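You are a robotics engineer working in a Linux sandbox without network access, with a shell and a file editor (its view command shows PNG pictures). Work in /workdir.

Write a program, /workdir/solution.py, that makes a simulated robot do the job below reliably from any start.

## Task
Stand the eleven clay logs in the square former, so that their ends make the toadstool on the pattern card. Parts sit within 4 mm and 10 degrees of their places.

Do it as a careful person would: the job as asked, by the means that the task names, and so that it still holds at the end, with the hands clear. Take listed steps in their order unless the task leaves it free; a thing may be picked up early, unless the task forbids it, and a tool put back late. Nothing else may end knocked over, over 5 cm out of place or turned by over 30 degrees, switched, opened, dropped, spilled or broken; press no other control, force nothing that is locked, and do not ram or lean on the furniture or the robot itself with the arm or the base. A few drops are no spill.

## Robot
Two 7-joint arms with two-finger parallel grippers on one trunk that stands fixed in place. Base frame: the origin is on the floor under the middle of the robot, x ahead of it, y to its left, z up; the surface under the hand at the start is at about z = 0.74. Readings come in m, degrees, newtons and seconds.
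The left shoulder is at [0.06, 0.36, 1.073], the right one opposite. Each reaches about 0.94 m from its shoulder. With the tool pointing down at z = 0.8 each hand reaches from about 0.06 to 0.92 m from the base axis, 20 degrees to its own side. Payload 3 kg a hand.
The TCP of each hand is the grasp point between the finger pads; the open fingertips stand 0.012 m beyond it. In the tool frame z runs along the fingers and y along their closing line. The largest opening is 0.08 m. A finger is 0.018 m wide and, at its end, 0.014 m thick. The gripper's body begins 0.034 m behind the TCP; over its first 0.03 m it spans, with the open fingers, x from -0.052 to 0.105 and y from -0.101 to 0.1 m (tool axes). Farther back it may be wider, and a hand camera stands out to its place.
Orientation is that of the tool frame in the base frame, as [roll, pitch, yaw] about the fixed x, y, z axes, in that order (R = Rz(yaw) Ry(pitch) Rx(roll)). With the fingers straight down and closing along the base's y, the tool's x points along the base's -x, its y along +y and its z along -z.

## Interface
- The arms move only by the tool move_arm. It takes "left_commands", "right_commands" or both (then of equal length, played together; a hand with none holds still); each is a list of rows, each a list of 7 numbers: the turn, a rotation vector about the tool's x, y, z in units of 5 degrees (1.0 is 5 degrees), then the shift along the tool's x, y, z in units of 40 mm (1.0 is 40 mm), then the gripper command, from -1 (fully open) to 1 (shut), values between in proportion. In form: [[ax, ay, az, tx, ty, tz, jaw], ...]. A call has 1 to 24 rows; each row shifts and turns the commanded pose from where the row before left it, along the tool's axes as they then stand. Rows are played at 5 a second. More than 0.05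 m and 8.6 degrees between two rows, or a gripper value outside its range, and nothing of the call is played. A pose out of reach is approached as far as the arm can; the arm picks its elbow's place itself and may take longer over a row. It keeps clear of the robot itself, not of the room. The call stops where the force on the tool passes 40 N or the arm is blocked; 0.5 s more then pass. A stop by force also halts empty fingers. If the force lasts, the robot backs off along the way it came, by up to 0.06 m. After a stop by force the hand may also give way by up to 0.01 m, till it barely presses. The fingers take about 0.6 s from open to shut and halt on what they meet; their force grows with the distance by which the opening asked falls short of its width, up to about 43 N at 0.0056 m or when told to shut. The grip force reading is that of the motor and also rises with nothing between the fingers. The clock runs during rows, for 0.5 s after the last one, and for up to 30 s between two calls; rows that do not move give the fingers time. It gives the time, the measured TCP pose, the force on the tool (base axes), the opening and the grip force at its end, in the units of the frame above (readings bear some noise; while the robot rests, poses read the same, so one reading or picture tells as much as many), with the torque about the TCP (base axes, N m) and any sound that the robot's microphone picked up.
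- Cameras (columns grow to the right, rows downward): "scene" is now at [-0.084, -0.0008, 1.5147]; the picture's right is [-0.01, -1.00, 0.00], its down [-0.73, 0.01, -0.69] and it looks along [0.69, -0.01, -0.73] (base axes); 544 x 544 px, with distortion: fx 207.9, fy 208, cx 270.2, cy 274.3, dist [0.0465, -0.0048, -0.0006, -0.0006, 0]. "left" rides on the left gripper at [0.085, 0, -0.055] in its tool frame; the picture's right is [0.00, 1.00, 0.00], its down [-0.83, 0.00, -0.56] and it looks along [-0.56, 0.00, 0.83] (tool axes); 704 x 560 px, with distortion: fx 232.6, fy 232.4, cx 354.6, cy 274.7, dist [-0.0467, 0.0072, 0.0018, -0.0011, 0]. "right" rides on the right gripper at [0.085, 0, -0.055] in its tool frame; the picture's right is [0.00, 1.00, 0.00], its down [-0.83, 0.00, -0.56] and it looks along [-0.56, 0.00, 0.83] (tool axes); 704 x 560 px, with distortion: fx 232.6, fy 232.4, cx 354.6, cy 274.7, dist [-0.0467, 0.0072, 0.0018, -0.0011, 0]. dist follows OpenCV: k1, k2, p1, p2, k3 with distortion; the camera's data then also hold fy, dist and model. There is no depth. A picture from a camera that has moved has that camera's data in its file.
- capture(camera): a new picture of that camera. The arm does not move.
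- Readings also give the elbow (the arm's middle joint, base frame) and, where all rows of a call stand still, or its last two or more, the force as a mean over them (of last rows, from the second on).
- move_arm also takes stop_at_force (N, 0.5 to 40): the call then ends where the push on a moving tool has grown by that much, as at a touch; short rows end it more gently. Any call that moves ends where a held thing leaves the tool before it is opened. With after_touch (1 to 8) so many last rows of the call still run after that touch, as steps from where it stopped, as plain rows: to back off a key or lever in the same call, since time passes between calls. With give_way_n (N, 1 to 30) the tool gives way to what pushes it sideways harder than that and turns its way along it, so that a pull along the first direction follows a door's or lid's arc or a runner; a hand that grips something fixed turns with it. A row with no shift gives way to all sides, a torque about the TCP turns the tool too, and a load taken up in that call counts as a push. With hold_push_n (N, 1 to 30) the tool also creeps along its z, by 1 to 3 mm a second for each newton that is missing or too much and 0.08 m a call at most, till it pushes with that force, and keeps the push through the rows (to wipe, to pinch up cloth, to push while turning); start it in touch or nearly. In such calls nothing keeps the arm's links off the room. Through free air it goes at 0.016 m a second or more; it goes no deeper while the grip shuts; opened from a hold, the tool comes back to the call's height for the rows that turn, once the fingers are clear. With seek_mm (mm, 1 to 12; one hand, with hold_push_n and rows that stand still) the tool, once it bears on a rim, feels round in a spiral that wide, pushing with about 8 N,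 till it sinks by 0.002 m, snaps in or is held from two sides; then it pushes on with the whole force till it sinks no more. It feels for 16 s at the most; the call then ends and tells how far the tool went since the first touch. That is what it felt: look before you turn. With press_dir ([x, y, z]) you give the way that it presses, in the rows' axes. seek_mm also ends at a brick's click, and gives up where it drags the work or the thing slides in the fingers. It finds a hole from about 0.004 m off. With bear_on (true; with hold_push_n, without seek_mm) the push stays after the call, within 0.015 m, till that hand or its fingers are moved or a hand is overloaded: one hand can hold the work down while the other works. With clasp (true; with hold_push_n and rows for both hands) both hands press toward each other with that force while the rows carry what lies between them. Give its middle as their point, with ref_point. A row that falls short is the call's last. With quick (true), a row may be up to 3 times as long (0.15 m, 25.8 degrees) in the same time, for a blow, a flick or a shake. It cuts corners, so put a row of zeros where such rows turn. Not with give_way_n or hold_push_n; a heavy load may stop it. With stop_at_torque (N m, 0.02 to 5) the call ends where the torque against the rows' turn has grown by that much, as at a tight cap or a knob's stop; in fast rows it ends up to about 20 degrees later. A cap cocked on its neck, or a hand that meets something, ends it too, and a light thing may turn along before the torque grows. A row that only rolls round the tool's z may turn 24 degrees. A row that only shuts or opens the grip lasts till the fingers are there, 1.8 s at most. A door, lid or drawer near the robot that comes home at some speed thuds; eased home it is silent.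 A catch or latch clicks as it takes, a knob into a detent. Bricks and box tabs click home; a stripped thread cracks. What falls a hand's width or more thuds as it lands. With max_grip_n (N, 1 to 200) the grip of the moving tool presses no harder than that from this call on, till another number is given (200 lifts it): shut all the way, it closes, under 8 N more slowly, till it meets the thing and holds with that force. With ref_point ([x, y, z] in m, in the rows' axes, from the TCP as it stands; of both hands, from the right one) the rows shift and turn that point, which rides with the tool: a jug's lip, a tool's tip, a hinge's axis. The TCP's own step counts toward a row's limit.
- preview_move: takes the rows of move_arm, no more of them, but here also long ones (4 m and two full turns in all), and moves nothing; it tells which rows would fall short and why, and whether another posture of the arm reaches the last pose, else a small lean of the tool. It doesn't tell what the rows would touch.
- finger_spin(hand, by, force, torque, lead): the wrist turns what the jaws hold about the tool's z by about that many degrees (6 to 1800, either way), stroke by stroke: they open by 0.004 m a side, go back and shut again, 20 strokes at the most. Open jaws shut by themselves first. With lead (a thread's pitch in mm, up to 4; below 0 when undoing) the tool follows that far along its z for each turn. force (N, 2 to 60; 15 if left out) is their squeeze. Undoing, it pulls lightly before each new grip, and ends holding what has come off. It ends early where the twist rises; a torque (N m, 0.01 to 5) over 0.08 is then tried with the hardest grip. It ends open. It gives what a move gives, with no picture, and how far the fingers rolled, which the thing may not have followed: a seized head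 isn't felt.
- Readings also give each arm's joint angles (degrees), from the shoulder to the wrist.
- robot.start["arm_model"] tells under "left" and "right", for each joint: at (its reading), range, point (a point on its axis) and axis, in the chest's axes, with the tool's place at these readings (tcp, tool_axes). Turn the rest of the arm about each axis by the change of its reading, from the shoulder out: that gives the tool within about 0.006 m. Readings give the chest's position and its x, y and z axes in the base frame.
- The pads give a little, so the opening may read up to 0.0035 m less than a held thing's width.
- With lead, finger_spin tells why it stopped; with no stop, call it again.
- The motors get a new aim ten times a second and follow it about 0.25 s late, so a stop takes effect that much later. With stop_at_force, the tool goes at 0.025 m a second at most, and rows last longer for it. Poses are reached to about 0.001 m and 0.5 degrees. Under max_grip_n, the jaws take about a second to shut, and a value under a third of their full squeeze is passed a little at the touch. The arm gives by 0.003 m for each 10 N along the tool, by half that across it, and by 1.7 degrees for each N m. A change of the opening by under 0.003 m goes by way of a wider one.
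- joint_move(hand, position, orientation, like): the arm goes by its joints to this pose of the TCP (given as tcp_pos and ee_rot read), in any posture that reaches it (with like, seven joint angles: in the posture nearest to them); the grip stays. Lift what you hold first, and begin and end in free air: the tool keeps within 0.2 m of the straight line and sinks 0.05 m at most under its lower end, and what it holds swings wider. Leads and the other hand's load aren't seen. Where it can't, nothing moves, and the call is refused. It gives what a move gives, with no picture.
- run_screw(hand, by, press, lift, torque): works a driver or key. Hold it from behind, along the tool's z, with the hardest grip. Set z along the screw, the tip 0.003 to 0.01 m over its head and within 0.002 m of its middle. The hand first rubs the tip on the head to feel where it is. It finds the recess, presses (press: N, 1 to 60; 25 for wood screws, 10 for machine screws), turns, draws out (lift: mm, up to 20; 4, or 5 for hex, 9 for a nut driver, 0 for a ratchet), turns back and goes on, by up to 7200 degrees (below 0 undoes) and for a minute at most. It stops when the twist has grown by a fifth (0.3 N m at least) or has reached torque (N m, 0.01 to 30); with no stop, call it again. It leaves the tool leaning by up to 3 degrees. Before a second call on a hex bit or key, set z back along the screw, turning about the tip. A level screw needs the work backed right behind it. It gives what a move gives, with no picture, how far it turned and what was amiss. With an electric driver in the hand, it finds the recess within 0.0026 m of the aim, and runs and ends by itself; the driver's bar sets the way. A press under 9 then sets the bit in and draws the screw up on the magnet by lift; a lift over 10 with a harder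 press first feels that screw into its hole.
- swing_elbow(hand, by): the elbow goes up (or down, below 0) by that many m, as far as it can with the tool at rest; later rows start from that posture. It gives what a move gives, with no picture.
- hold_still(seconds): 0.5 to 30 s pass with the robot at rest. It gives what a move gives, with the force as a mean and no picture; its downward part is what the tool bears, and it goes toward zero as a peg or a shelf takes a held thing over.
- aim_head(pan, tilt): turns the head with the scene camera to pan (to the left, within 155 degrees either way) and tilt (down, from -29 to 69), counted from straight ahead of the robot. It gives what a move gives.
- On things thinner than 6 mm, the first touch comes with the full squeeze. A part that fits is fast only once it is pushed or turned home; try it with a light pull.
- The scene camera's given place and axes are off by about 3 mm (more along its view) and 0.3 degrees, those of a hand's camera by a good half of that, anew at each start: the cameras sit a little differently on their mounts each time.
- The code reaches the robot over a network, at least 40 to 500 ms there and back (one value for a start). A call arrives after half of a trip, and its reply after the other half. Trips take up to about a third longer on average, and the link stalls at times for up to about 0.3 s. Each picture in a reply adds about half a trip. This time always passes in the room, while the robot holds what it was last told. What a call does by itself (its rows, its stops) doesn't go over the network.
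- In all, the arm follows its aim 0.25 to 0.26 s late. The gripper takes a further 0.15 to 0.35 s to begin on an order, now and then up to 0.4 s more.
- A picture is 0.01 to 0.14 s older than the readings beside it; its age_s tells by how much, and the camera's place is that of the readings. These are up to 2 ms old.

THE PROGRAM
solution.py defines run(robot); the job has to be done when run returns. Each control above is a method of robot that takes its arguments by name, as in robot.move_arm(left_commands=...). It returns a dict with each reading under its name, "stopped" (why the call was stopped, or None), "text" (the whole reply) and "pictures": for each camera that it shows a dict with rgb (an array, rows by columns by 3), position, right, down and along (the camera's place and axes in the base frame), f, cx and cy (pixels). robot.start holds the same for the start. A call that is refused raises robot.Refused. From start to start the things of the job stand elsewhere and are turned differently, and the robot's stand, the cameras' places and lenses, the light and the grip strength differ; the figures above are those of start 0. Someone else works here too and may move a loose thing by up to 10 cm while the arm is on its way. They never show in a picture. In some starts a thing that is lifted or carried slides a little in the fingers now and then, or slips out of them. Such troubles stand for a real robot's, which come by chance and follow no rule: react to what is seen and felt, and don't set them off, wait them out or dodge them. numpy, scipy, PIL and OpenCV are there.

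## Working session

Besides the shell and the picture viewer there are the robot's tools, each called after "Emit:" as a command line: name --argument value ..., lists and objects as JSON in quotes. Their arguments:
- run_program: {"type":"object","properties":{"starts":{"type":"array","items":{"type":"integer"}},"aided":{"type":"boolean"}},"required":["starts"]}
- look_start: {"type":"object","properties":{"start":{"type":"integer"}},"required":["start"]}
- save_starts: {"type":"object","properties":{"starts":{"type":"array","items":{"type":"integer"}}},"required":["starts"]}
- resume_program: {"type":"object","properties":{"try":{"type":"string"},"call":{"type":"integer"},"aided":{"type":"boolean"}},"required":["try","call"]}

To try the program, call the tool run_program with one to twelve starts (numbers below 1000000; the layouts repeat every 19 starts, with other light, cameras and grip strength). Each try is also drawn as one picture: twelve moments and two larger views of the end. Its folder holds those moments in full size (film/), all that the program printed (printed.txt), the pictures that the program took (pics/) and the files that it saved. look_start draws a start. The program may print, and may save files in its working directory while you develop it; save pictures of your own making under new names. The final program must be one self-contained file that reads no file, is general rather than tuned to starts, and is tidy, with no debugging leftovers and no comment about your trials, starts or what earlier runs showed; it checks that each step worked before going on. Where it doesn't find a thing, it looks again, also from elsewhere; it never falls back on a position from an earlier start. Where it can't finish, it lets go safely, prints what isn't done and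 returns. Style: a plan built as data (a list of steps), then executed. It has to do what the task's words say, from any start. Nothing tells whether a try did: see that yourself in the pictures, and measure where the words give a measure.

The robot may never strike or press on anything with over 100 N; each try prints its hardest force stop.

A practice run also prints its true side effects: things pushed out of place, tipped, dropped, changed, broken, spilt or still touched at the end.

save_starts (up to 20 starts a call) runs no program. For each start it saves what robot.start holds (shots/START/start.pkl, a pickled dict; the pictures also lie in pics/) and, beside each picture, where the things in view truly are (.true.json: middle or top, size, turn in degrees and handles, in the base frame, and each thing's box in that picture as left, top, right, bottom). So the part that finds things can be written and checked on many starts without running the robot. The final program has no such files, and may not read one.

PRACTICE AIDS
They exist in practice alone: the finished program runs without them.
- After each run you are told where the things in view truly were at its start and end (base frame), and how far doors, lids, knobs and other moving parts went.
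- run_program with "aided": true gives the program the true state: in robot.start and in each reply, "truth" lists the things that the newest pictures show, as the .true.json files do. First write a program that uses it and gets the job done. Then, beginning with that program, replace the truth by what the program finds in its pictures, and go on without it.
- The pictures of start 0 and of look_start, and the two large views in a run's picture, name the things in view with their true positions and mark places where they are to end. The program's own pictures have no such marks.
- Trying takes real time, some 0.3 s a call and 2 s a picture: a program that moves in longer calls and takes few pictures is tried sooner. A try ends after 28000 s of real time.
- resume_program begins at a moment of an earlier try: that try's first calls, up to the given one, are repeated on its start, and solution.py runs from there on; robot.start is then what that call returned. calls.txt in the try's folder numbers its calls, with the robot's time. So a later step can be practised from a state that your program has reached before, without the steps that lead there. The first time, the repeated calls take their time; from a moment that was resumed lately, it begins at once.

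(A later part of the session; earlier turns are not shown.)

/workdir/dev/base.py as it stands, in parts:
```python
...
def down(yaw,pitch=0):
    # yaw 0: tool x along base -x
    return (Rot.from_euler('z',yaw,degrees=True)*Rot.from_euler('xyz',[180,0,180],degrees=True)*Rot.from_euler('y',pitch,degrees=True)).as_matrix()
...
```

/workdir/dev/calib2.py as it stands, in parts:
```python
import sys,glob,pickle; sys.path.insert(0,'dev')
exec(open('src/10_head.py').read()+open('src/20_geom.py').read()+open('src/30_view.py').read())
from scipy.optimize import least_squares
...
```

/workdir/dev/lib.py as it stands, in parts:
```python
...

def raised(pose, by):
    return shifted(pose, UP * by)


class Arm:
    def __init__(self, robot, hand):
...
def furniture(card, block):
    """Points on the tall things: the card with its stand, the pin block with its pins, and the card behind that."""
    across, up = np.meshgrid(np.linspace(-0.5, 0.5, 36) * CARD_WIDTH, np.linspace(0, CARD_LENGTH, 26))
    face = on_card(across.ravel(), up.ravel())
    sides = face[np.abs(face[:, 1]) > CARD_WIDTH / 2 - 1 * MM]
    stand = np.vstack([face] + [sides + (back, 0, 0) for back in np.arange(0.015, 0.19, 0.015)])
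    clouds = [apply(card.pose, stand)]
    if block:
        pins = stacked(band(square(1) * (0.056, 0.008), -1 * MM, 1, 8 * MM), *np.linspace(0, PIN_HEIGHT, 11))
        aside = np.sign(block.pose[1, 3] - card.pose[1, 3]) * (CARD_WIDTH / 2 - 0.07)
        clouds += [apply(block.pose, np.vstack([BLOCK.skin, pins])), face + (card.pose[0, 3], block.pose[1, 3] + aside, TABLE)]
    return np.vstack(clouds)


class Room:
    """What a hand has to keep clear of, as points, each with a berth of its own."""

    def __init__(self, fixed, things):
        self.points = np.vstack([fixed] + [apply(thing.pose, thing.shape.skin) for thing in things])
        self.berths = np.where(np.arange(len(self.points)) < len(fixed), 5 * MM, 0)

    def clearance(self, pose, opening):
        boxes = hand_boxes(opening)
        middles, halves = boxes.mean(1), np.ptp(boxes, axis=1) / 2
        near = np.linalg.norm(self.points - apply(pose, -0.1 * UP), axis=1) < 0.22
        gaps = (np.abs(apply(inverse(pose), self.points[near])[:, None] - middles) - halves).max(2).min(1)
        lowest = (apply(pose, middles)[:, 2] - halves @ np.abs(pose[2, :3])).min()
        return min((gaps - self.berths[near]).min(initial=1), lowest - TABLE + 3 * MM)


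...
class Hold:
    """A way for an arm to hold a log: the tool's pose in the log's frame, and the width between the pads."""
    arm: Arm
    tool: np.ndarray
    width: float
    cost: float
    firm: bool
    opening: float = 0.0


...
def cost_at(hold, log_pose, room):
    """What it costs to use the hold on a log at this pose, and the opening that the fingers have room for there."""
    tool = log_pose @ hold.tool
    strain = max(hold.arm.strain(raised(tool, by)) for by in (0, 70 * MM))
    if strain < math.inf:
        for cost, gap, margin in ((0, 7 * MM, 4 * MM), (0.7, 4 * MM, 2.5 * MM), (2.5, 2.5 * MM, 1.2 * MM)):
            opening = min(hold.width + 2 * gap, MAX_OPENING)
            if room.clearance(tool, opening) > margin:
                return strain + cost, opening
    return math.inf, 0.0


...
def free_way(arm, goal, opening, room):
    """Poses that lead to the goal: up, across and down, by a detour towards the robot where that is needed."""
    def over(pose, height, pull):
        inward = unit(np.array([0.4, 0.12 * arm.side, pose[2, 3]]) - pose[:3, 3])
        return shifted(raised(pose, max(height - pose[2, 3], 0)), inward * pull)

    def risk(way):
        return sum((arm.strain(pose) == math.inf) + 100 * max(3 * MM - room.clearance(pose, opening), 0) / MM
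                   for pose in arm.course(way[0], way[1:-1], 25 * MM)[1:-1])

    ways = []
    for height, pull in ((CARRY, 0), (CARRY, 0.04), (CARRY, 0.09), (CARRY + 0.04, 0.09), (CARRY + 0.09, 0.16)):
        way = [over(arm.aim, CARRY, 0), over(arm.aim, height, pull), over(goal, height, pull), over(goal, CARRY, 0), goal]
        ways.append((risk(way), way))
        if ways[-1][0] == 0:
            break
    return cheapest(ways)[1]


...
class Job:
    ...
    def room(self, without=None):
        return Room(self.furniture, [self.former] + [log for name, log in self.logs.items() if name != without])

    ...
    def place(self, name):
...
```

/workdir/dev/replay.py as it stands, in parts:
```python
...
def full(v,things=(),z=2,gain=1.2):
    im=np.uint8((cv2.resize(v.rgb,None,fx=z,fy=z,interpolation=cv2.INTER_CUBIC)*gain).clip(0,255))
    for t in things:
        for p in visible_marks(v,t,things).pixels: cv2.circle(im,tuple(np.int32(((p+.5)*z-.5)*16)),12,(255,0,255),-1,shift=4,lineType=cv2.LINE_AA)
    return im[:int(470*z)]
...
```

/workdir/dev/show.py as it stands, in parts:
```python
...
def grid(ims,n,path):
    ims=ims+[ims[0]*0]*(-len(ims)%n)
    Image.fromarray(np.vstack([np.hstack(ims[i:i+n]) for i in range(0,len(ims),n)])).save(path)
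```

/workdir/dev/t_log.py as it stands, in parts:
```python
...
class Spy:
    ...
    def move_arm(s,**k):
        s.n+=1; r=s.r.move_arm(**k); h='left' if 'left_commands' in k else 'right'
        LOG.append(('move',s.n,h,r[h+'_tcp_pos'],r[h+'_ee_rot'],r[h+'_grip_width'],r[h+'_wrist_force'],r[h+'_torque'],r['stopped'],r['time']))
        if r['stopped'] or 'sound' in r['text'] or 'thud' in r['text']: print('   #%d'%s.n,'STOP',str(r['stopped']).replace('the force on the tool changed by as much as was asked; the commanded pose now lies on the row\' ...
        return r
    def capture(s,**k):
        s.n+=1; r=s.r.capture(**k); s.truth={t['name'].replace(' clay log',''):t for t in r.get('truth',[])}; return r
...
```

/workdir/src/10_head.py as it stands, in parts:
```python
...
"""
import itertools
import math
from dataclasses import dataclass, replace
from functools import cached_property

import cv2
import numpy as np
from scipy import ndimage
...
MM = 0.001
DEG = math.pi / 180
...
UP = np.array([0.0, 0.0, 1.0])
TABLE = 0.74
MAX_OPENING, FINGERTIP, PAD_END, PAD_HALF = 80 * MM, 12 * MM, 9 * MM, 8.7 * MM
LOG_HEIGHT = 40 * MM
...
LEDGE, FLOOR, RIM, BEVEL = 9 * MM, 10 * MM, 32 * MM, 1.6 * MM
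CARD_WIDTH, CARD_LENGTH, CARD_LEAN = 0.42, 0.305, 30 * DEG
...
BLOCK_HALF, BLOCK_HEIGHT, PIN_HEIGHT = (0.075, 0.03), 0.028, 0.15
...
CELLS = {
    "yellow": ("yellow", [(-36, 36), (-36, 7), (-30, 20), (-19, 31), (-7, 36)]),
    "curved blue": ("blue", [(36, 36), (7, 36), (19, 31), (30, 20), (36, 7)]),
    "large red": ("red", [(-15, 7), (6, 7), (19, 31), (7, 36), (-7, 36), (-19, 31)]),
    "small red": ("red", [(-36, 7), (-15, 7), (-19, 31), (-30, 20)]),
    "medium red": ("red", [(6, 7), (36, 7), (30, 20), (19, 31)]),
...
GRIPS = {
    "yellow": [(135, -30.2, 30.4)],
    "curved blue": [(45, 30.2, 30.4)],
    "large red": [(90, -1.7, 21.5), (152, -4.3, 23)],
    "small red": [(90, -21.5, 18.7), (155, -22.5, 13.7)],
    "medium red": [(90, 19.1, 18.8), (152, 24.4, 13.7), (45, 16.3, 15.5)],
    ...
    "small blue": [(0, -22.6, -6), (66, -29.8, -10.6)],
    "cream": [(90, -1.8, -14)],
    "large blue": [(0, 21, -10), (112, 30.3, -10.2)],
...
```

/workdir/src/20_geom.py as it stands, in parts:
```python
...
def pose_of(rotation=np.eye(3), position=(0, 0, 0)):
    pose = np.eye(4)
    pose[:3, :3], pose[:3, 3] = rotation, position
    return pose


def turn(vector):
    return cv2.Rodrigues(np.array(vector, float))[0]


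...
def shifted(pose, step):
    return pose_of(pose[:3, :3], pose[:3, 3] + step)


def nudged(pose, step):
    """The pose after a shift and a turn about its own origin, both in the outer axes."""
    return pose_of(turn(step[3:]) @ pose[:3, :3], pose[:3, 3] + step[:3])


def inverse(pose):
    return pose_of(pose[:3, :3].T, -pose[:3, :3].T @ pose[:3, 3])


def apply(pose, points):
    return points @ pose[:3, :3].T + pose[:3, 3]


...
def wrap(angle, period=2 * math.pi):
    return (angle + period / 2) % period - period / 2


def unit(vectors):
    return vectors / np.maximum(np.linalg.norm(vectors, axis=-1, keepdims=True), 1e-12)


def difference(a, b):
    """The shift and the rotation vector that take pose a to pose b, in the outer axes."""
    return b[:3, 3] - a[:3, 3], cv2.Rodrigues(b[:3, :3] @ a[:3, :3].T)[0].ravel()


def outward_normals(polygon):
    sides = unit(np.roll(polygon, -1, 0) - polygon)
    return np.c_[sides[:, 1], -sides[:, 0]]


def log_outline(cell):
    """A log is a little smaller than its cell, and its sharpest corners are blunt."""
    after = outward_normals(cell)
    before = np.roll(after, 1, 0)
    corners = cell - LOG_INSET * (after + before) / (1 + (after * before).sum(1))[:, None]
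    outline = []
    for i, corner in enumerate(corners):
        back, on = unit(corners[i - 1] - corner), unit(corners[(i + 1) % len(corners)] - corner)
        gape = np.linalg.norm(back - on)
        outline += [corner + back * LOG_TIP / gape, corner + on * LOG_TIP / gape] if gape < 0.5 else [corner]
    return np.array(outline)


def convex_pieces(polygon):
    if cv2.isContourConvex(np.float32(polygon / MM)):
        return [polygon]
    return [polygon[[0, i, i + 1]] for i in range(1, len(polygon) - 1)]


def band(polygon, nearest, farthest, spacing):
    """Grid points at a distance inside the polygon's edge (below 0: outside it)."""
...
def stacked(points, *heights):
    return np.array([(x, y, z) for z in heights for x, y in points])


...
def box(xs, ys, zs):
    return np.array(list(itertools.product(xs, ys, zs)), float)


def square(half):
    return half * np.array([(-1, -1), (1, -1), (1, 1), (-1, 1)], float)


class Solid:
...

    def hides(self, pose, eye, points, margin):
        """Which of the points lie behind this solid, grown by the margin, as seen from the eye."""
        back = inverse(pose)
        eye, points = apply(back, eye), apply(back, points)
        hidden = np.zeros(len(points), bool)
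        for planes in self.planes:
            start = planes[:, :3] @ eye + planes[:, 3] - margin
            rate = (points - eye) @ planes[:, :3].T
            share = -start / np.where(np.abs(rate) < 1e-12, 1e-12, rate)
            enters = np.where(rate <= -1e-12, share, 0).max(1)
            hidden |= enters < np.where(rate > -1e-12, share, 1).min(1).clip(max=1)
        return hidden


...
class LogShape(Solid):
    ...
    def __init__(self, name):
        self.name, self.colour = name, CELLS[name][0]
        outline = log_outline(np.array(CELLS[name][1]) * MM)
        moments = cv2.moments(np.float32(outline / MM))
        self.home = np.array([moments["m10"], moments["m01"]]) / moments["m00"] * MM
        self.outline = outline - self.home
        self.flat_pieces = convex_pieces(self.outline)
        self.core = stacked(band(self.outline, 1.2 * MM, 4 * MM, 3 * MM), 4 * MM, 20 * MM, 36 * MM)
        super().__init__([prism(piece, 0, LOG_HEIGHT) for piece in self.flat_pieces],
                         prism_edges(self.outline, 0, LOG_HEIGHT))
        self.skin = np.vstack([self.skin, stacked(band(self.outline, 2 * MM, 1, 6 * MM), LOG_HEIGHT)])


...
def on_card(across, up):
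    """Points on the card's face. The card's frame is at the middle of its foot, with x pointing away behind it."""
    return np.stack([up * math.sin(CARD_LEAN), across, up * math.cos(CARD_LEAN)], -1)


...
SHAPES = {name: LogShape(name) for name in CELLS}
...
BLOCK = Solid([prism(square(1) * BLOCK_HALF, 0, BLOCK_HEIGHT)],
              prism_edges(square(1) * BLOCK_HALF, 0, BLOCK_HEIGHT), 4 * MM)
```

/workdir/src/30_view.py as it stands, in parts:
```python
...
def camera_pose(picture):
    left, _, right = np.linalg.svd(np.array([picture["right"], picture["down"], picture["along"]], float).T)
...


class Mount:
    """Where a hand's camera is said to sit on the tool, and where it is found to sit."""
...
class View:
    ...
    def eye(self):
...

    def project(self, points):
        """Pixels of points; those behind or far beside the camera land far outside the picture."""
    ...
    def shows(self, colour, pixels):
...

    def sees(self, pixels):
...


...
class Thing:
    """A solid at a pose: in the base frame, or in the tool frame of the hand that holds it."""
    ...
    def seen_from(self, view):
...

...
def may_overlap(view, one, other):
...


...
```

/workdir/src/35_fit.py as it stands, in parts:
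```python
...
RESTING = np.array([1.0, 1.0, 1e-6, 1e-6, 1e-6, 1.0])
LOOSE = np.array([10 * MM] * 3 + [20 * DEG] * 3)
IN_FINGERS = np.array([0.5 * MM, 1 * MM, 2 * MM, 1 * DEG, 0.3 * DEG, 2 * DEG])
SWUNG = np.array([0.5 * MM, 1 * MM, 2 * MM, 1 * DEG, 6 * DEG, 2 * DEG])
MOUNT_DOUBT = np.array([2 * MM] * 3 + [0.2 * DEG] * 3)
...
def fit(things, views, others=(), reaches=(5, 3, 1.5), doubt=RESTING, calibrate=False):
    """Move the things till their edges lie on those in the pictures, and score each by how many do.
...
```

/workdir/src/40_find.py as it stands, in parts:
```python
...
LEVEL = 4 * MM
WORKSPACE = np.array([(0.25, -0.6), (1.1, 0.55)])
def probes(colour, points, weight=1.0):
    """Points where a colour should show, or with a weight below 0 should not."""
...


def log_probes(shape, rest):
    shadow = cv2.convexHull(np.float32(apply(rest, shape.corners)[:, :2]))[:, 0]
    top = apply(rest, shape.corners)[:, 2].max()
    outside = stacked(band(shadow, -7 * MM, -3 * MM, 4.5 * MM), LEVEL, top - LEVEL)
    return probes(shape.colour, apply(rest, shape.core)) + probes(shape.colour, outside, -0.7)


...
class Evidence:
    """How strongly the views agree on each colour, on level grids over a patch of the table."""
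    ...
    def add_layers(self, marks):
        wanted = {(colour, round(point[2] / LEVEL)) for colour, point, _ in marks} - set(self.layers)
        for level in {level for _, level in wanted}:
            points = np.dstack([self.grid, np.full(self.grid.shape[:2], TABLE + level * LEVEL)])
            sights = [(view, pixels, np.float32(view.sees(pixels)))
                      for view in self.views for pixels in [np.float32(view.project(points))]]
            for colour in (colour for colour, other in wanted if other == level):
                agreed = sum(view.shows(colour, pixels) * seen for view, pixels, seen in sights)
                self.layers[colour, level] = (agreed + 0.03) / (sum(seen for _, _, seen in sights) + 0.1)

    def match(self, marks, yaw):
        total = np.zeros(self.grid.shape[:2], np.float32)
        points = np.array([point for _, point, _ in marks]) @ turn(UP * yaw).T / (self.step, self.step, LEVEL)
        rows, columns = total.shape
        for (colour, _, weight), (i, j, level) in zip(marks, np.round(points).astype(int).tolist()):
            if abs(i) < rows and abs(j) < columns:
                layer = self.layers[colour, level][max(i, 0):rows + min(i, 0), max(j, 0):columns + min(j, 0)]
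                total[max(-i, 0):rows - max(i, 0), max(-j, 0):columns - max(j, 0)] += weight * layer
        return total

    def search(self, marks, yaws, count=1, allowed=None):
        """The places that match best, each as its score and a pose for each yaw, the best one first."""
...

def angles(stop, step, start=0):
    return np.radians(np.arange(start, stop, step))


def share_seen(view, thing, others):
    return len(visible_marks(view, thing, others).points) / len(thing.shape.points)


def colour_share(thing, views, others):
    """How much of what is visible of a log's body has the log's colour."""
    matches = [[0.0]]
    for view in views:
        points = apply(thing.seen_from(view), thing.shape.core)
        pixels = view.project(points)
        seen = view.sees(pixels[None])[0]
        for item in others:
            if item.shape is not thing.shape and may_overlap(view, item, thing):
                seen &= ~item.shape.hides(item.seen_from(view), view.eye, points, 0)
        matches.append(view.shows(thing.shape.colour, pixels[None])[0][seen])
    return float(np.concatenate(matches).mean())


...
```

```bash
cd /workdir && python3 - <<'E'
p='src/10_head.py'; s=open(p).read()
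s=s.replace('''import itertools
import math
from dataclasses import dataclass, replace
from functools import cached_property
''','''import itertools
import math
from collections import Counter
from dataclasses import dataclass, replace
from functools import cache, cached_property, partial
from typing import Callable
''')
s=s.replace('"large red": [(90, -1.7, 21.5), (152, -4.3, 23)],','"large red": [(0, 0, 28), (90, -1.7, 21.5), (152, -4.3, 23)],')
s=s.replace('"cream": [(90, -1.8, -14)],','"cream": [(161.6, -2.9, -19.7), (90, -1.8, -14)],')
open(p,'w').write(s)

p='src/20_geom.py'; s=open(p).read()
s=s.replace('''def outward_normals(polygon):''','''def apart(a, b, shift, rotation):
    """Whether two poses differ by more than this shift or this turn."""
    return bool((np.linalg.norm(difference(a, b), axis=1) > (shift, rotation)).any())


def angles(stop, step, start=0):
    """A range of angles that is given in degrees."""
    return np.radians(np.arange(start, stop, step))


def level(angle):
    return np.array([math.cos(angle), math.sin(angle), 0.0])


def outward_normals(polygon):''')
s=s.replace('''def log_outline(cell):''','''def facings(polygon):
    """The directions in which the longer sides of a polygon's hull face."""
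    hull = polygon[ConvexHull(polygon).vertices]
    x, y = outward_normals(hull)[np.linalg.norm(np.roll(hull, -1, 0) - hull, axis=1) > 4 * MM].T
    return np.arctan2(y, x) % (2 * math.pi)


def log_outline(cell):''')
s=s.replace('''    def hides(self, pose, eye, points, margin):''','''    def gaps(self, pose, points):
        """About how far each point lies outside this solid."""
        points = apply(inverse(pose), points)
        return np.min([(points @ planes[:, :3].T + planes[:, 3]).max(1) for planes in self.planes], axis=0)

    def hides(self, pose, eye, points, margin):''')
s=s.replace('''        self.flat_pieces = convex_pieces(self.outline)
''','')
s=s.replace('''for piece in self.flat_pieces],''','''for piece in convex_pieces(self.outline)],''')
s=s.replace('''stacked(band(self.outline, 2 * MM, 1, 6 * MM), LOG_HEIGHT)])
''','''stacked(band(self.outline, 2 * MM, 1, 6 * MM), 0, LOG_HEIGHT)])

    def set_down(self, rotation):
        """The pose in which the log, so turned, touches the floor with its middle over the origin."""
        x, y, _ = rotation @ UP * LOG_HEIGHT / 2
        return pose_of(rotation, (-x, -y, -(self.corners @ rotation[2]).min()))

    @cached_property
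    def rests(self):
        """Ways to put the log down, upright first: each as its pose, the one it comes to rest in, and how far it falls."""
        rolls = np.unique(np.r_[angles(360, 6), facings(self.outline)].round(4))
        poses = [self.set_down(turn((0, math.pi / 2, 0)) @ turn(-UP * roll)) for roll in rolls]
        heights = np.array([pose[2, 3] for pose in poses])
        lower = np.arange(len(rolls)) + np.argmin([np.roll(heights, by) for by in (1, 0, -1)], axis=0) - 1
        ends = np.arange(len(rolls))
        for _ in rolls:
            ends = lower[ends] % len(rolls)
        return ([(np.eye(4), 0, 0.0), (self.set_down(turn((math.pi, 0, 0))), 1, 0.0)]
                + list(zip(poses, ends + 2, heights - heights[ends])))
''')
open(p,'w').write(s)

p='src/35_fit.py'; s=open(p).read()
s=s.replace('''IN_FINGERS = np''','''SEATED = np.array([1 * MM, 1 * MM, 1e-6, 1e-6, 1e-6, 2 * DEG])
WEDGED = np.array([1 * MM, 1 * MM, 1 * MM, 1 * DEG, 1 * DEG, 2 * DEG])
IN_FINGERS = np''')
s=s.replace('SWUNG = np.array([0.5 * MM, 1 * MM, 2 * MM, 1 * DEG, 6 * DEG, 2 * DEG])','SWUNG = np.array([1 * MM, 1 * MM, 2 * MM, 2 * DEG, 6 * DEG, 2 * DEG])')
open(p,'w').write(s)

p='src/40_find.py'; s=open(p).read()
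s=s.replace('''def log_probes(shape, rest):
    shadow = cv2.convexHull(np.float32(apply(rest, shape.corners)[:, :2]))[:, 0]
    top = apply(rest, shape.corners)[:, 2].max()
    outside = stacked(band(shadow, -7 * MM, -3 * MM, 4.5 * MM), LEVEL, top - LEVEL)
    return probes(shape.colour, apply(rest, shape.core)) + probes(shape.colour, outside, -0.7)
''','''def log_probes(shape):
    shadow = shape.outline[ConvexHull(shape.outline).vertices]
    outside = stacked(band(shadow, -7 * MM, -3 * MM, 4.5 * MM), LAYER, LOG_HEIGHT - LAYER)
    return probes(shape.colour, shape.core) + probes(shape.colour, outside, -0.7)


def patch_probes(colour, height):
    """A patch of colour of a log's size, whatever way the log lies."""
    ring = np.array([level(angle) for angle in angles(360, 30)])
    return probes(colour, ring * 8 * MM + UP * height) + probes(colour, ring * 45 * MM + UP * height, -1.0)
''')
s=s.replace('LEVEL','LAYER')
s=s.replace('''        for level in {level for _, level in wanted}:
            points = np.dstack([self.grid, np.full(self.grid.shape[:2], TABLE + level * LAYER)])''','''        for layer in {layer for _, layer in wanted}:
            points = np.dstack([self.grid, np.full(self.grid.shape[:2], TABLE + layer * LAYER)])''')
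s=s.replace('if other == level):','if other == layer):').replace('self.layers[colour, level] = (agreed','self.layers[colour, layer] = (agreed')
s=s.replace('''(i, j, level) in zip''','''(i, j, layer) in zip''')
s=s.replace('''                layer = self.layers[colour, level][max(i, 0):rows + min(i, 0), max(j, 0):columns + min(j, 0)]
                total[max(-i, 0):rows - max(i, 0), max(-j, 0):columns - max(j, 0)] += weight * layer''','''                part = self.layers[colour, layer][max(i, 0):rows + min(i, 0), max(j, 0):columns + min(j, 0)]
                total[max(-i, 0):rows - max(i, 0), max(-j, 0):columns - max(j, 0)] += weight * part''')
s=s.replace('''def angles(stop, step, start=0):
    return np.radians(np.arange(start, stop, step))


''','')
i=s.index('def colour_share')
s=s[:i]+'''def colour_at(view, colour, points, others):
    """How well the view shows the colour at the points, and which of them it sees at all."""
    pixels = view.project(points)[None]
    seen = view.sees(pixels)[0]
    for item in others:
        seen &= ~item.shape.hides(item.seen_from(view), view.eye, points, 0)
    return view.shows(colour, pixels)[0], seen


def colour_share(thing, views, others):
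    """How much of what is visible of a log's body has the log's colour."""
    matches = [[0.0]]
    for view in views:
        near = [item for item in others if item.shape is not thing.shape and may_overlap(view, item, thing)]
        shown, seen = colour_at(view, thing.shape.colour, apply(thing.seen_from(view), thing.shape.core), near)
        matches.append(shown[seen])
    return float(np.concatenate(matches).mean())


def best_fit(shape, poses, views, others, doubt=RESTING, reach=7):
    """Fit a log from each of the poses, in the views that show the place best, and keep the best fit."""
    trials = [Thing(shape, pose) for pose in poses]
    views = sorted(views, key=lambda view: -share_seen(view, trials[0], others)
                   / np.linalg.norm(view.eye - poses[0][:3, 3]))[:4]
    for count, reaches in ((1 if doubt is RESTING else 3, (reach, 4, 2)), (4, (4, 2.5, 1.5))):
        for trial in trials:
            fit([trial], views[:count], others, reaches, doubt)
        kinds = []
        for trial in sorted(trials, key=lambda trial: -trial.score):
            if all(apart(trial.pose, kind.pose, 3 * MM, 10 * DEG) for kind in kinds):
                kinds.append(trial)
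        trials = kinds[:4]
    for trial in trials:
        trial.score *= min(colour_share(trial, views, others) / 0.6, 1)
    return max(trials, key=lambda trial: trial.score)


def find_standing(names, views, others, allowed):
    """The best reading of the views as these logs standing on the table, no two in one place."""
    evidence, found = Evidence(views, WORKSPACE, 3.5 * MM), {}
    for colour in {CELLS[name][0] for name in names}:
        group = [SHAPES[name] for name in names if CELLS[name][0] == colour]
        options = [[best_fit(shape, poses, views, others)
                    for score, poses in evidence.search(log_probes(shape), angles(360, 24), len(group) + 1, allowed)
                    if score > 0.35] + [None] for shape in group]
        readings = [[log for log in reading if log] for reading in itertools.product(*options)]
        best = max((reading for reading in readings
                    if all(apart(a.pose, b.pose, 12 * MM, math.inf) for a, b in itertools.combinations(reading, 2))),
                   key=lambda reading: sum(log.score - 0.3 for log in reading))
        found.update({log.shape.name: log for log in best})
    return found


class Hull:
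    """The space around a spot that no view denies a colour, on a grid."""
    STEP, SIZE = 3 * MM, 31

    def __init__(self, colour, spot, views, others):
        self.origin = np.r_[spot[:2] - self.STEP * (self.SIZE // 2), TABLE - self.STEP]
        points = self.origin + self.STEP * box(*[range(self.SIZE)] * 3)
        near = [item for item in others if np.linalg.norm(item.pose[:2, 3] - spot[:2]) < 0.12]
        shown, seen = np.swapaxes([colour_at(view, colour, points, near) for view in views], 0, 1)
        agreed = np.where(seen, shown, 1).min(0) * np.minimum(0.4 + 0.25 * seen.sum(0), 1)
        free = np.all([points[:, 2] > TABLE] + [item.shape.gaps(item.pose, points) > -MM for item in near], axis=0)
        self.values = ndimage.gaussian_filter(np.float32(agreed * free).reshape([self.SIZE] * 3), 0.6)
        blurred = ndimage.gaussian_filter(self.values, 2.5, mode="constant")
        self.heart, self.strength = np.array(np.unravel_index(blurred.argmax(), blurred.shape)), blurred.max()

    def poses(self, shape, rotations, count):
        """The poses, among these turns, in which the log lies best within the hull."""
        margin = 20
        values, strides = np.pad(self.values, margin).ravel(), (self.SIZE + 2 * margin) ** np.array([2, 1, 0])
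        middles = self.heart + box(*[range(-4, 5)] * 3).astype(int)
        body, starts, found = shape.core[::2] - UP * LOG_HEIGHT / 2, (middles + margin) @ strides, []
        for rotation in rotations:
            scores = values[starts[:, None] + np.round(body @ rotation.T / self.STEP).astype(int) @ strides].mean(1)
            middle = self.origin + self.STEP * middles[scores.argmax()]
            found.append((scores.max(), pose_of(rotation, middle - rotation @ UP * LOG_HEIGHT / 2)))
        return [pose for _, pose in sorted(found, key=lambda pair: -pair[0])[:count]]


def fit_anyhow(shape, hull, views, others):
    """Fit a log that may stand, lie or lean. Of fits that are about as good, the simpler one is taken."""
    def flat(rests, count):
        rotations = [turn(UP * yaw) @ shape.rests[index][0][:3, :3] for index in rests for yaw in angles(360, 15)]
        poses = [raised(pose, TABLE - apply(pose, shape.corners)[:, 2].min()) for pose in hull.poses(shape, rotations, count)]
        return best_fit(shape, poses, views, others)

    fits = [(0.0, flat([0], 16))] + [(0.02, flat([index], 8)) for index in {end for _, end, _ in shape.rests[1:]}]
    if max(log.score for _, log in fits) < 0.7:
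        poses = hull.poses(shape, Rotation.random(2500, 0).as_matrix(), 40)
        fits.append((0.06, best_fit(shape, poses, views, others, LOOSE)))
    return max(fits, key=lambda pair: pair[1].score - pair[0])[1]
'''
open(p,'w').write(s)

p='src/20_geom.py'; s=open(p).read()
s=s.replace('''def nudged(pose, step):''','''def raised(pose, by):
    return shifted(pose, UP * by)


def nudged(pose, step):''')
open(p,'w').write(s)
E
cat > src/50_arm.py <<'E'


# ---------------------------------------------------------------- the arms

WRIST_BACK, WRIST_ASIDE, WRIST_RADIUS, FOREARM_KINK = 0.207, 0.088, 0.065, 12 * DEG


def tool_pose(position, heading=0.0, pitch=0.0):
    """Fingers down. At heading 0 the camera is on the robot's side and looks ahead; pitch swings the fingers ahead."""
    return pose_of(turn(UP * heading) @ np.diag([-1.0, 1.0, -1.0]) @ turn((0, -pitch, 0)), position)


class Arm:
    def __init__(self, robot, hand):
        self.robot, self.hand, self.side = robot, hand, 1 if hand == "left" else -1
        model = robot.start["arm_model"][hand]
        self.shoulder, elbow, wrist = np.array(model["point"])[[0, 3, 4]] + robot.start["chest position"]
        self.upper, self.fore = np.linalg.norm(elbow - self.shoulder), np.linalg.norm(wrist - elbow)
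        self.bend_range, self.roll_range = np.radians(model["range"][5:])
        self.read(robot.start)
        self.aim, self.asked_opening = self.pose, MAX_OPENING
        self.mount = Mount(inverse(self.pose) @ camera_pose(robot.start["pictures"][hand]))

    def read(self, reply):
        def value(name):
            return reply[f"{self.hand}_{name}"]
        self.pose = pose_of(Rotation.from_euler("xyz", value("ee_rot"), degrees=True).as_matrix(), value("tcp_pos"))
        self.opening, self.stopped = value("grip_width"), reply["stopped"]

    def wrist(self, pose):
        """Where the wrist's joint is when the tool has this pose."""
        towards = (self.shoulder - pose[:3, 3]) @ pose[:3, :3] * (1, 1, 0)
        return apply(pose, unit(towards) * WRIST_ASIDE - UP * WRIST_BACK)

    def strain(self, pose):
        """How awkward the pose is for this arm: 0 if easy, infinite if out of reach."""
        x, y, z = (pose[:3, 3] - self.shoulder) @ pose[:3, :3] - (0, 0, WRIST_BACK)
        aside = math.hypot(x, y) - WRIST_ASIDE
        span, longest = math.hypot(aside, z), self.upper + self.fore
        roll = abs(wrap(-self.side * math.atan2(y, -x) - self.roll_range.mean())) - np.ptp(self.roll_range) / 2
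        across = -self.side * pose[1, 3]
        if not 0.25 < span < longest - 5 * MM or roll > 8 * DEG or across > 0.25:
            return math.inf
        fold = math.acos((self.fore ** 2 + span ** 2 - self.upper ** 2) / (2 * self.fore * span))
        if math.atan2(aside, z) - fold - FOREARM_KINK < self.bend_range[0] + 6 * DEG:
            return math.inf
        return max(span - longest + 0.035, 0) / 0.015 + max(roll + 20 * DEG, 0) / (12 * DEG) + max(across, 0) / 0.15

    def heading(self, pose):
        """The hand's heading, counted so that turning from one to another never passes the wrist's stop."""
        x, y, _ = pose[:3, 3] - WRIST_BACK * pose[:3, 2] - self.shoulder
        middle = math.atan2(y, x) + self.side * self.roll_range.mean()
        return middle + wrap(math.atan2(-pose[0, 1], pose[1, 1]) - middle)

    def course(self, start, poses, step, sweep=8 * DEG):
        """Poses one row apart, along straight lines from the start through the given ones."""
        course = [start]
        for end in poses:
            start = course[-1]
            swing = self.heading(end) - self.heading(start)
            swing = wrap(swing) if abs(wrap(swing)) < 15 * DEG else swing
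            shift, tip = difference(start, pose_of(turn(-UP * swing) @ end[:3, :3], end[:3, 3]))
            count = math.ceil(max(np.linalg.norm(shift) / step, (abs(swing) + np.linalg.norm(tip)) / sweep) - 1e-6)
            course += [pose_of(turn(UP * swing * share) @ turn(tip * share) @ start[:3, :3], start[:3, 3] + shift * share)
                       for share in np.arange(1, count + 1) / max(count, 1)]
        return course

    def rows(self, course):
        jaw = np.clip(1 - 2 * self.asked_opening / MAX_OPENING, -1, 1)
        steps = (difference(np.eye(4), inverse(a) @ b) for a, b in zip(course, course[1:]))
        return [[float(value) for value in (*(rotation / (5 * DEG)), *(shift / (40 * MM)), jaw)] for shift, rotation in steps]

    def play(self, course, **options):
        rows = self.rows(course)
        for first in range(0, len(rows), 24):
            self.read(self.robot.move_arm(**{f"{self.hand}_commands": rows[first:first + 24]}, **options))
            if self.stopped:
                break

    def can_follow(self, poses):
        rows = self.rows(self.course(self.aim, poses, math.inf, 50 * DEG))[:24]
        try:
            return "fall short" not in self.robot.preview_move(**{f"{self.hand}_commands": rows})["text"]
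        except self.robot.Refused:
            return True

    def move(self, *poses, step=40 * MM, rest=1, **options):
        """Go through the poses, then rest for so many rows. Tells whether the last pose was reached."""
        goal = poses[-1]
        self.play(self.course(self.aim, poses, step) + [goal] * rest, **options)
        if not self.stopped and apart(self.pose, goal, 6 * MM, 3 * DEG):
            self.play([goal] * 6)
        reached = not self.stopped and not apart(self.pose, goal, 6 * MM, 3 * DEG)
        # A part of what is left over is the joints' lag, which the next move takes up; the rest is drift.
        drift = 1 if not reached else 0.5 if "stop_at_force" in options else 0.25
        self.aim = nudged(goal, drift * np.concatenate(difference(goal, self.pose)))
        return reached

    def settle(self, pose, within, **options):
        """Take up the little by which the joints fall short of the pose."""
        return all(self.move(pose, **options) for _ in range(2) if apart(self.pose, pose, within, 0.8 * DEG))

    def set_opening(self, opening, **options):
        self.asked_opening = min(opening, MAX_OPENING)
        self.play([self.aim] * 2, **options)

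    def look(self):
        picture = self.robot.capture(camera=self.hand)["pictures"][self.hand]
        return View(picture, self.pose, self.mount, self.opening)
E
cat > src/60_plan.py <<'E'


# ---------------------------------------------------------------- choosing grips and ways

GRIP_DEPTH = 7 * MM
LOG_TOPS = FLOOR + LOG_HEIGHT
CARRY = TABLE + LOG_TOPS + LOG_HEIGHT + FINGERTIP + 6 * MM
PITCHES = np.radians([0, -7, 7, -14, 14, -22, 22, -30, 30, -38])
RELAY_COST = 9


def hand_boxes(opening):
    """The hand as boxes in the tool frame: their middles and their half sizes."""
    half = opening / MM / 2
    fingers = np.array([[(-9, half, -4), (9, half + 15, 12)], [(-10, half + 3, -14), (10, half + 23, -4)],
                        [(-11, half + 6, -34), (11, half + 31, -14)]])
    body = [[(-35, -102, -110), (35, 102, -34)], [(-53, -30, -110), (60, 30, -34)], [(60, -30, -110), (100, 30, -52)],
            [(60, -30, -110), (107, 30, -60)], [(-70, -70, -300), (70, 70, -110)]]
    boxes = np.concatenate([fingers, fingers * (1, -1, 1), body]) * MM
    return boxes.mean(1), np.ptp(boxes, axis=1) / 2


def hand_depth(downs, opening):
    """How far the hand reaches beyond its grasp point in each of these directions of the tool frame."""
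    middles, halves = hand_boxes(opening)
    return (downs @ middles.T + np.abs(downs) @ halves.T).max(-1)


def furniture(card, block):
    """Points on the tall things: the card with its stand, the pin block with its pins, and the card behind that."""
    across, up = np.meshgrid(np.linspace(-0.5, 0.5, 36) * CARD_WIDTH, np.linspace(0, CARD_LENGTH, 26))
    face = on_card(across.ravel(), up.ravel())
    sides = face[np.abs(face[:, 1]) > CARD_WIDTH / 2 - 1 * MM]
    stand = np.vstack([face] + [sides + (back, 0, 0) for back in np.arange(0.015, 0.19, 0.015)])
    clouds = [apply(card.pose, stand)]
    if block:
        pins = stacked(band(square(1) * (0.056, 0.008), -1 * MM, 1, 8 * MM), *np.linspace(0, PIN_HEIGHT, 11))
        aside = np.sign(block.pose[1, 3] - card.pose[1, 3]) * (CARD_WIDTH / 2 - 0.07)
        clouds += [apply(block.pose, np.vstack([BLOCK.skin, pins])), face + (card.pose[0, 3], block.pose[1, 3] + aside, TABLE)]
    return np.vstack(clouds)


class Room:
    """What a hand has to keep clear of, as points, each with a berth of its own."""

    def __init__(self, fixed, things):
        self.points = np.vstack([fixed] + [apply(thing.pose, thing.shape.skin) for thing in things])
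        self.berths = np.where(np.arange(len(self.points)) < len(fixed), 5 * MM, 0)

    def clearance(self, arm, pose, opening):
        middles, halves = hand_boxes(opening)
        points = apply(inverse(pose), self.points)
        near = (np.abs(points[:, :2]) < 0.125).all(1) & (points[:, 2] < 0.03)
        gaps = (np.abs(points[near, None] - middles) - halves).max(2).min(1) - self.berths[near]
        wrist = arm.wrist(pose)
        at_wrist = min(np.linalg.norm(self.points - wrist, axis=1).min(), wrist[2] - TABLE) - WRIST_RADIUS
        return min(gaps.min(initial=1), at_wrist, pose[2, 3] - hand_depth(-pose[2, :3], opening) - TABLE + 3 * MM)


@dataclass(eq=False)
class Hold:
    """A way for an arm to hold a log: the tool's pose in the log's frame, and the width between the pads."""
    tool: np.ndarray
    width: float
    cost: float
    firm: bool = False
    arm: Arm = None


@dataclass(eq=False)
class Shift:
    """A move on the table: the hold, the way the log is put down, the way it comes to rest, and the holds for then."""
    hold: Hold
    put: np.ndarray
    rest: np.ndarray
    then: list


def for_arms(holds, arms):
    return [replace(hold, arm=arm) for hold in holds for arm in arms]


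def pinch(outline, angle, low, high):
    """What pads that close along this angle take of an outline, between two distances to the left of its origin.

    Gives the middle along the closing line, the width, and the angle of friction that the grip needs.
    """
    ring = np.linspace(outline, np.roll(outline, -1, 0), 150).reshape(-1, 2)
    along, left = (ring @ turn(UP * angle)[:2, :2]).T
    inside, wider = (np.abs(left - (low + high) / 2) < (high - low) / 2 + extra for extra in (0, 1.5 * MM))
    if not inside.any():
        return 0.0, 0.0, math.inf
    ends = np.array([along[inside].min(), along[inside].max()])
    slope = np.abs(ends - (along[wider].min(), along[wider].max())).max() / (1.5 * MM)
    one, other = (left[inside & (np.abs(along - end) < 0.15 * MM)] for end in ends)
    return ends.mean(), np.ptp(ends), math.atan(slope) + math.atan2(np.abs(one[:, None] - other).min(), np.ptp(ends))


def upright_holds(shape):
    """Holds from above on a standing log: the flat grips, and less sure ones that only friction keeps."""
    def at(angle, left):
        return pinch(shape.outline, angle, left - PAD_HALF, left + PAD_HALF)

    grips = [(angle * DEG, (np.array(point) * MM - shape.home) @ level((angle + 90) * DEG)[:2], rank * 1.5, True)
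             for rank, (angle, *point) in enumerate(GRIPS[shape.name])]
    for angle in angles(180, 12):
        cost, left = min((at(angle, left)[2] / (5 * DEG) + abs(left) / (6 * MM), left) for left in np.arange(-15, 16, 3) * MM)
        grips += [(angle, left, 4 + cost, False)] * (cost < 4.5)
    holds = []
    for angle, left, cost, firm in grips:
        middle, width, _ = at(angle, left)
        tip = turn(UP * angle) @ (middle, left, LOG_HEIGHT - GRIP_DEPTH)
        for heading, pitch in itertools.product((angle - 90 * DEG, angle + 90 * DEG), PITCHES):
            holds.append(Hold(tool_pose(tip, heading, pitch) @ pose_of(position=-UP * FINGERTIP), width,
                              cost + abs(pitch) / (8 * DEG), firm))
    return holds


def both_ways(pad, closing, fingers, width, cost):
    """The two holds that have the middle of their pads here, with the camera on either side."""
    return [Hold(pose_of(np.c_[np.cross(axis, fingers), axis, fingers], pad - fingers * (FINGERTIP - PAD_END)), width, cost)
            for axis in (closing, -closing)]


def holds_across(shape):
    """Holds from the side, near an end of the log and with the hand leaning towards that end."""
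    holds = []
    for angle in np.r_[angles(360, 15), facings(shape.outline) + math.pi / 2]:
        closing, inward = level(angle), level(angle + math.pi / 2)
        depths = shape.outline @ inward[:2]
        for depth in np.arange(depths.max() - 2 * MM, depths.min() + 6 * MM, -2.5 * MM):
            middle, width, friction = pinch(shape.outline, angle, depth - 23 * MM, depth - 3 * MM)
            for lean, end in itertools.product(np.radians([32, 38, 45, 52, 58]), (1, -1)) if friction < 28 * DEG else ():
                pad = (closing * middle + inward * (depth - PAD_END * (math.cos(lean) + math.sin(lean)))
                       + UP * (LOG_HEIGHT / 2 + end * (LOG_HEIGHT / 2 - GRIP_DEPTH)))
                holds += both_ways(pad, closing, inward * math.cos(lean) - UP * end * math.sin(lean), width,
                                   (friction / (8 * DEG)) ** 2 + (depths.max() - depth) / (8 * MM))
    return holds


def holds_by_ends(shape):
    holds, face = [], band(shape.outline, 0.5 * MM, 1, 1.5 * MM)
    for angle, back, left in itertools.product(angles(360, 10), np.array([0, 3, 6, 9, 12]) * MM, np.array([-6, 0, 6]) * MM):
        covered = (np.abs(face @ turn(UP * angle)[:2, :2] - (-back, left)) < PAD_HALF).all(1).sum()
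        if covered > 12:
            holds += both_ways(turn(UP * angle) @ (-back, left, LOG_HEIGHT / 2), UP, level(angle), LOG_HEIGHT, 40 / covered)
    return holds


class Turning:
    """How to stand up a log that has fallen over, by putting it down turned and taking it anew."""

    def __init__(self, shape, arms):
        self.shape, self.arms, self.holds = shape, arms, holds_across(shape) + holds_by_ends(shape)
        poses, ends, falls = map(np.array, zip(*shape.rests))
        self.efforts = self.effort(poses)
        to_go = np.where(np.arange(len(poses)) == 0, 0, math.inf)
        for _ in range(5):
            ahead = self.efforts + falls / (4 * MM) + np.max([np.roll(to_go[ends], by) for by in (-1, 0, 1)], axis=0)
            ahead[:, 0] = self.efforts[:, 0]
            self.best_put, self.onward = ahead.argmin(1), ahead.min(1) + [hold.cost for hold in self.holds]
            to_go[1:] = RELAY_COST + (self.efforts[:, 1:] + self.onward[:, None]).min(0)

    def effort(self, poses):
        """For each hold and each pose of the log over a floor at height 0: how hard it is to have the hand there."""
        rows = []
        for hold in self.holds:
            tools = poses[:, 2] @ hold.tool
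            clear = tools[:, 3] - hand_depth(-tools[:, :3], hold.width + 14 * MM) > 1.5 * MM
            lean = np.arccos(-tools[:, 2].clip(-1, 1))
            rows.append(np.where(clear & (lean < 62 * DEG), 2 * (lean / (45 * DEG)) ** 2 + 8 * np.abs(tools[:, 1]), math.inf))
        return np.array(rows)

    def shifts(self, pose):
        """The moves that can be made with the log at this pose, each with its cost up to the standing log."""
        costs, followers = self.effort(raised(pose, -TABLE)[None])[:, 0] + self.onward, cache(self.followers)
        for index in np.flatnonzero(costs < math.inf):
            put, end, _ = self.shape.rests[self.best_put[index]]
            for hold in for_arms([self.holds[index]], self.arms):
                yield costs[index], Shift(hold, put, self.shape.rests[end][0], followers(end))

    def followers(self, rest):
        best = np.argsort(self.efforts[:, rest] + self.onward)[:4] if rest else []
        return for_arms([self.holds[index] for index in best], self.arms)


def cost_at(hold, log_pose, room):
    """What it costs to use the hold on a log at this pose, and the opening that the fingers have room for there."""
    tool = log_pose @ hold.tool
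    strain = max(hold.arm.strain(raised(tool, by)) for by in (0, 70 * MM))
    if strain < math.inf:
        for cost, gap, margin in ((0, 7 * MM, 4 * MM), (0.7, 4 * MM, 2.5 * MM), (2.5, 2.5 * MM, 1.2 * MM)):
            opening = min(hold.width + 2 * gap, MAX_OPENING)
            if room.clearance(hold.arm, tool, opening) > margin:
                return strain + cost, opening
    return math.inf, 0.0


def cheapest(options, extra=lambda option: 0, limit=math.inf):
    """Of (cost, option) pairs the cheapest under the limit, with an extra cost that is only reckoned where it matters."""
    best = (math.inf, None)
    for cost, option in sorted(options, key=lambda pair: pair[0]):
        if cost >= min(best[0], limit):
            break
        best = min(best, (cost + extra(option), option), key=lambda pair: pair[0])
    return best


def free_way(arm, start, goal, room):
    """Poses that lead to the goal: up, across and down, by a detour towards the robot where that is needed."""
    def over(pose, height, pull):
        inward = unit(np.array([0.4, 0.12 * arm.side, pose[2, 3]]) - pose[:3, 3])
        return shifted(raised(pose, max(height - pose[2, 3], 0)), inward * pull)

    def risk(way):
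        return sum((arm.strain(pose) == math.inf) + 100 * max(3 * MM - room.clearance(arm, pose, arm.asked_opening), 0) / MM
                   for pose in arm.course(way[0], way[1:-1], 25 * MM)[1:-1])

    detours = ((CARRY, 0), (CARRY, 0.04), (CARRY, 0.09), (CARRY + 0.04, 0.09), (CARRY + 0.09, 0.16))
    return cheapest(((0.1 * rank, [over(start, CARRY, 0), over(start, *detour), over(goal, *detour), over(goal, CARRY, 0), goal])
                     for rank, detour in enumerate(detours)), risk)[1]


def viewpoints(arm, point, room):
    """Up to four poses from which the hand's camera sees the point closely: a steep one, and others from well apart."""
    sight = apply(arm.mount.pose, UP * 0.16)
    poses = [tool_pose(point, heading, pitch) @ pose_of(position=-sight)
             for pitch in np.radians([-30, -15, 0]) for heading in angles(360, 20)]
    poses = [pose for pose in poses if arm.strain(pose) < 1.5 and room.clearance(arm, pose, MAX_OPENING) > 10 * MM]
    eyes, chosen = np.array([apply(pose, arm.mount.pose[:3, 3]) for pose in poses]), [0][:len(poses)]
    while len(chosen) < min(len(poses), 4):
        chosen.append(np.linalg.norm(eyes[:, None] - eyes[chosen], axis=2).min(1).argmax())
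    return sorted((poses[index] for index in chosen), key=arm.heading)
E
```

```text
(no output)
```

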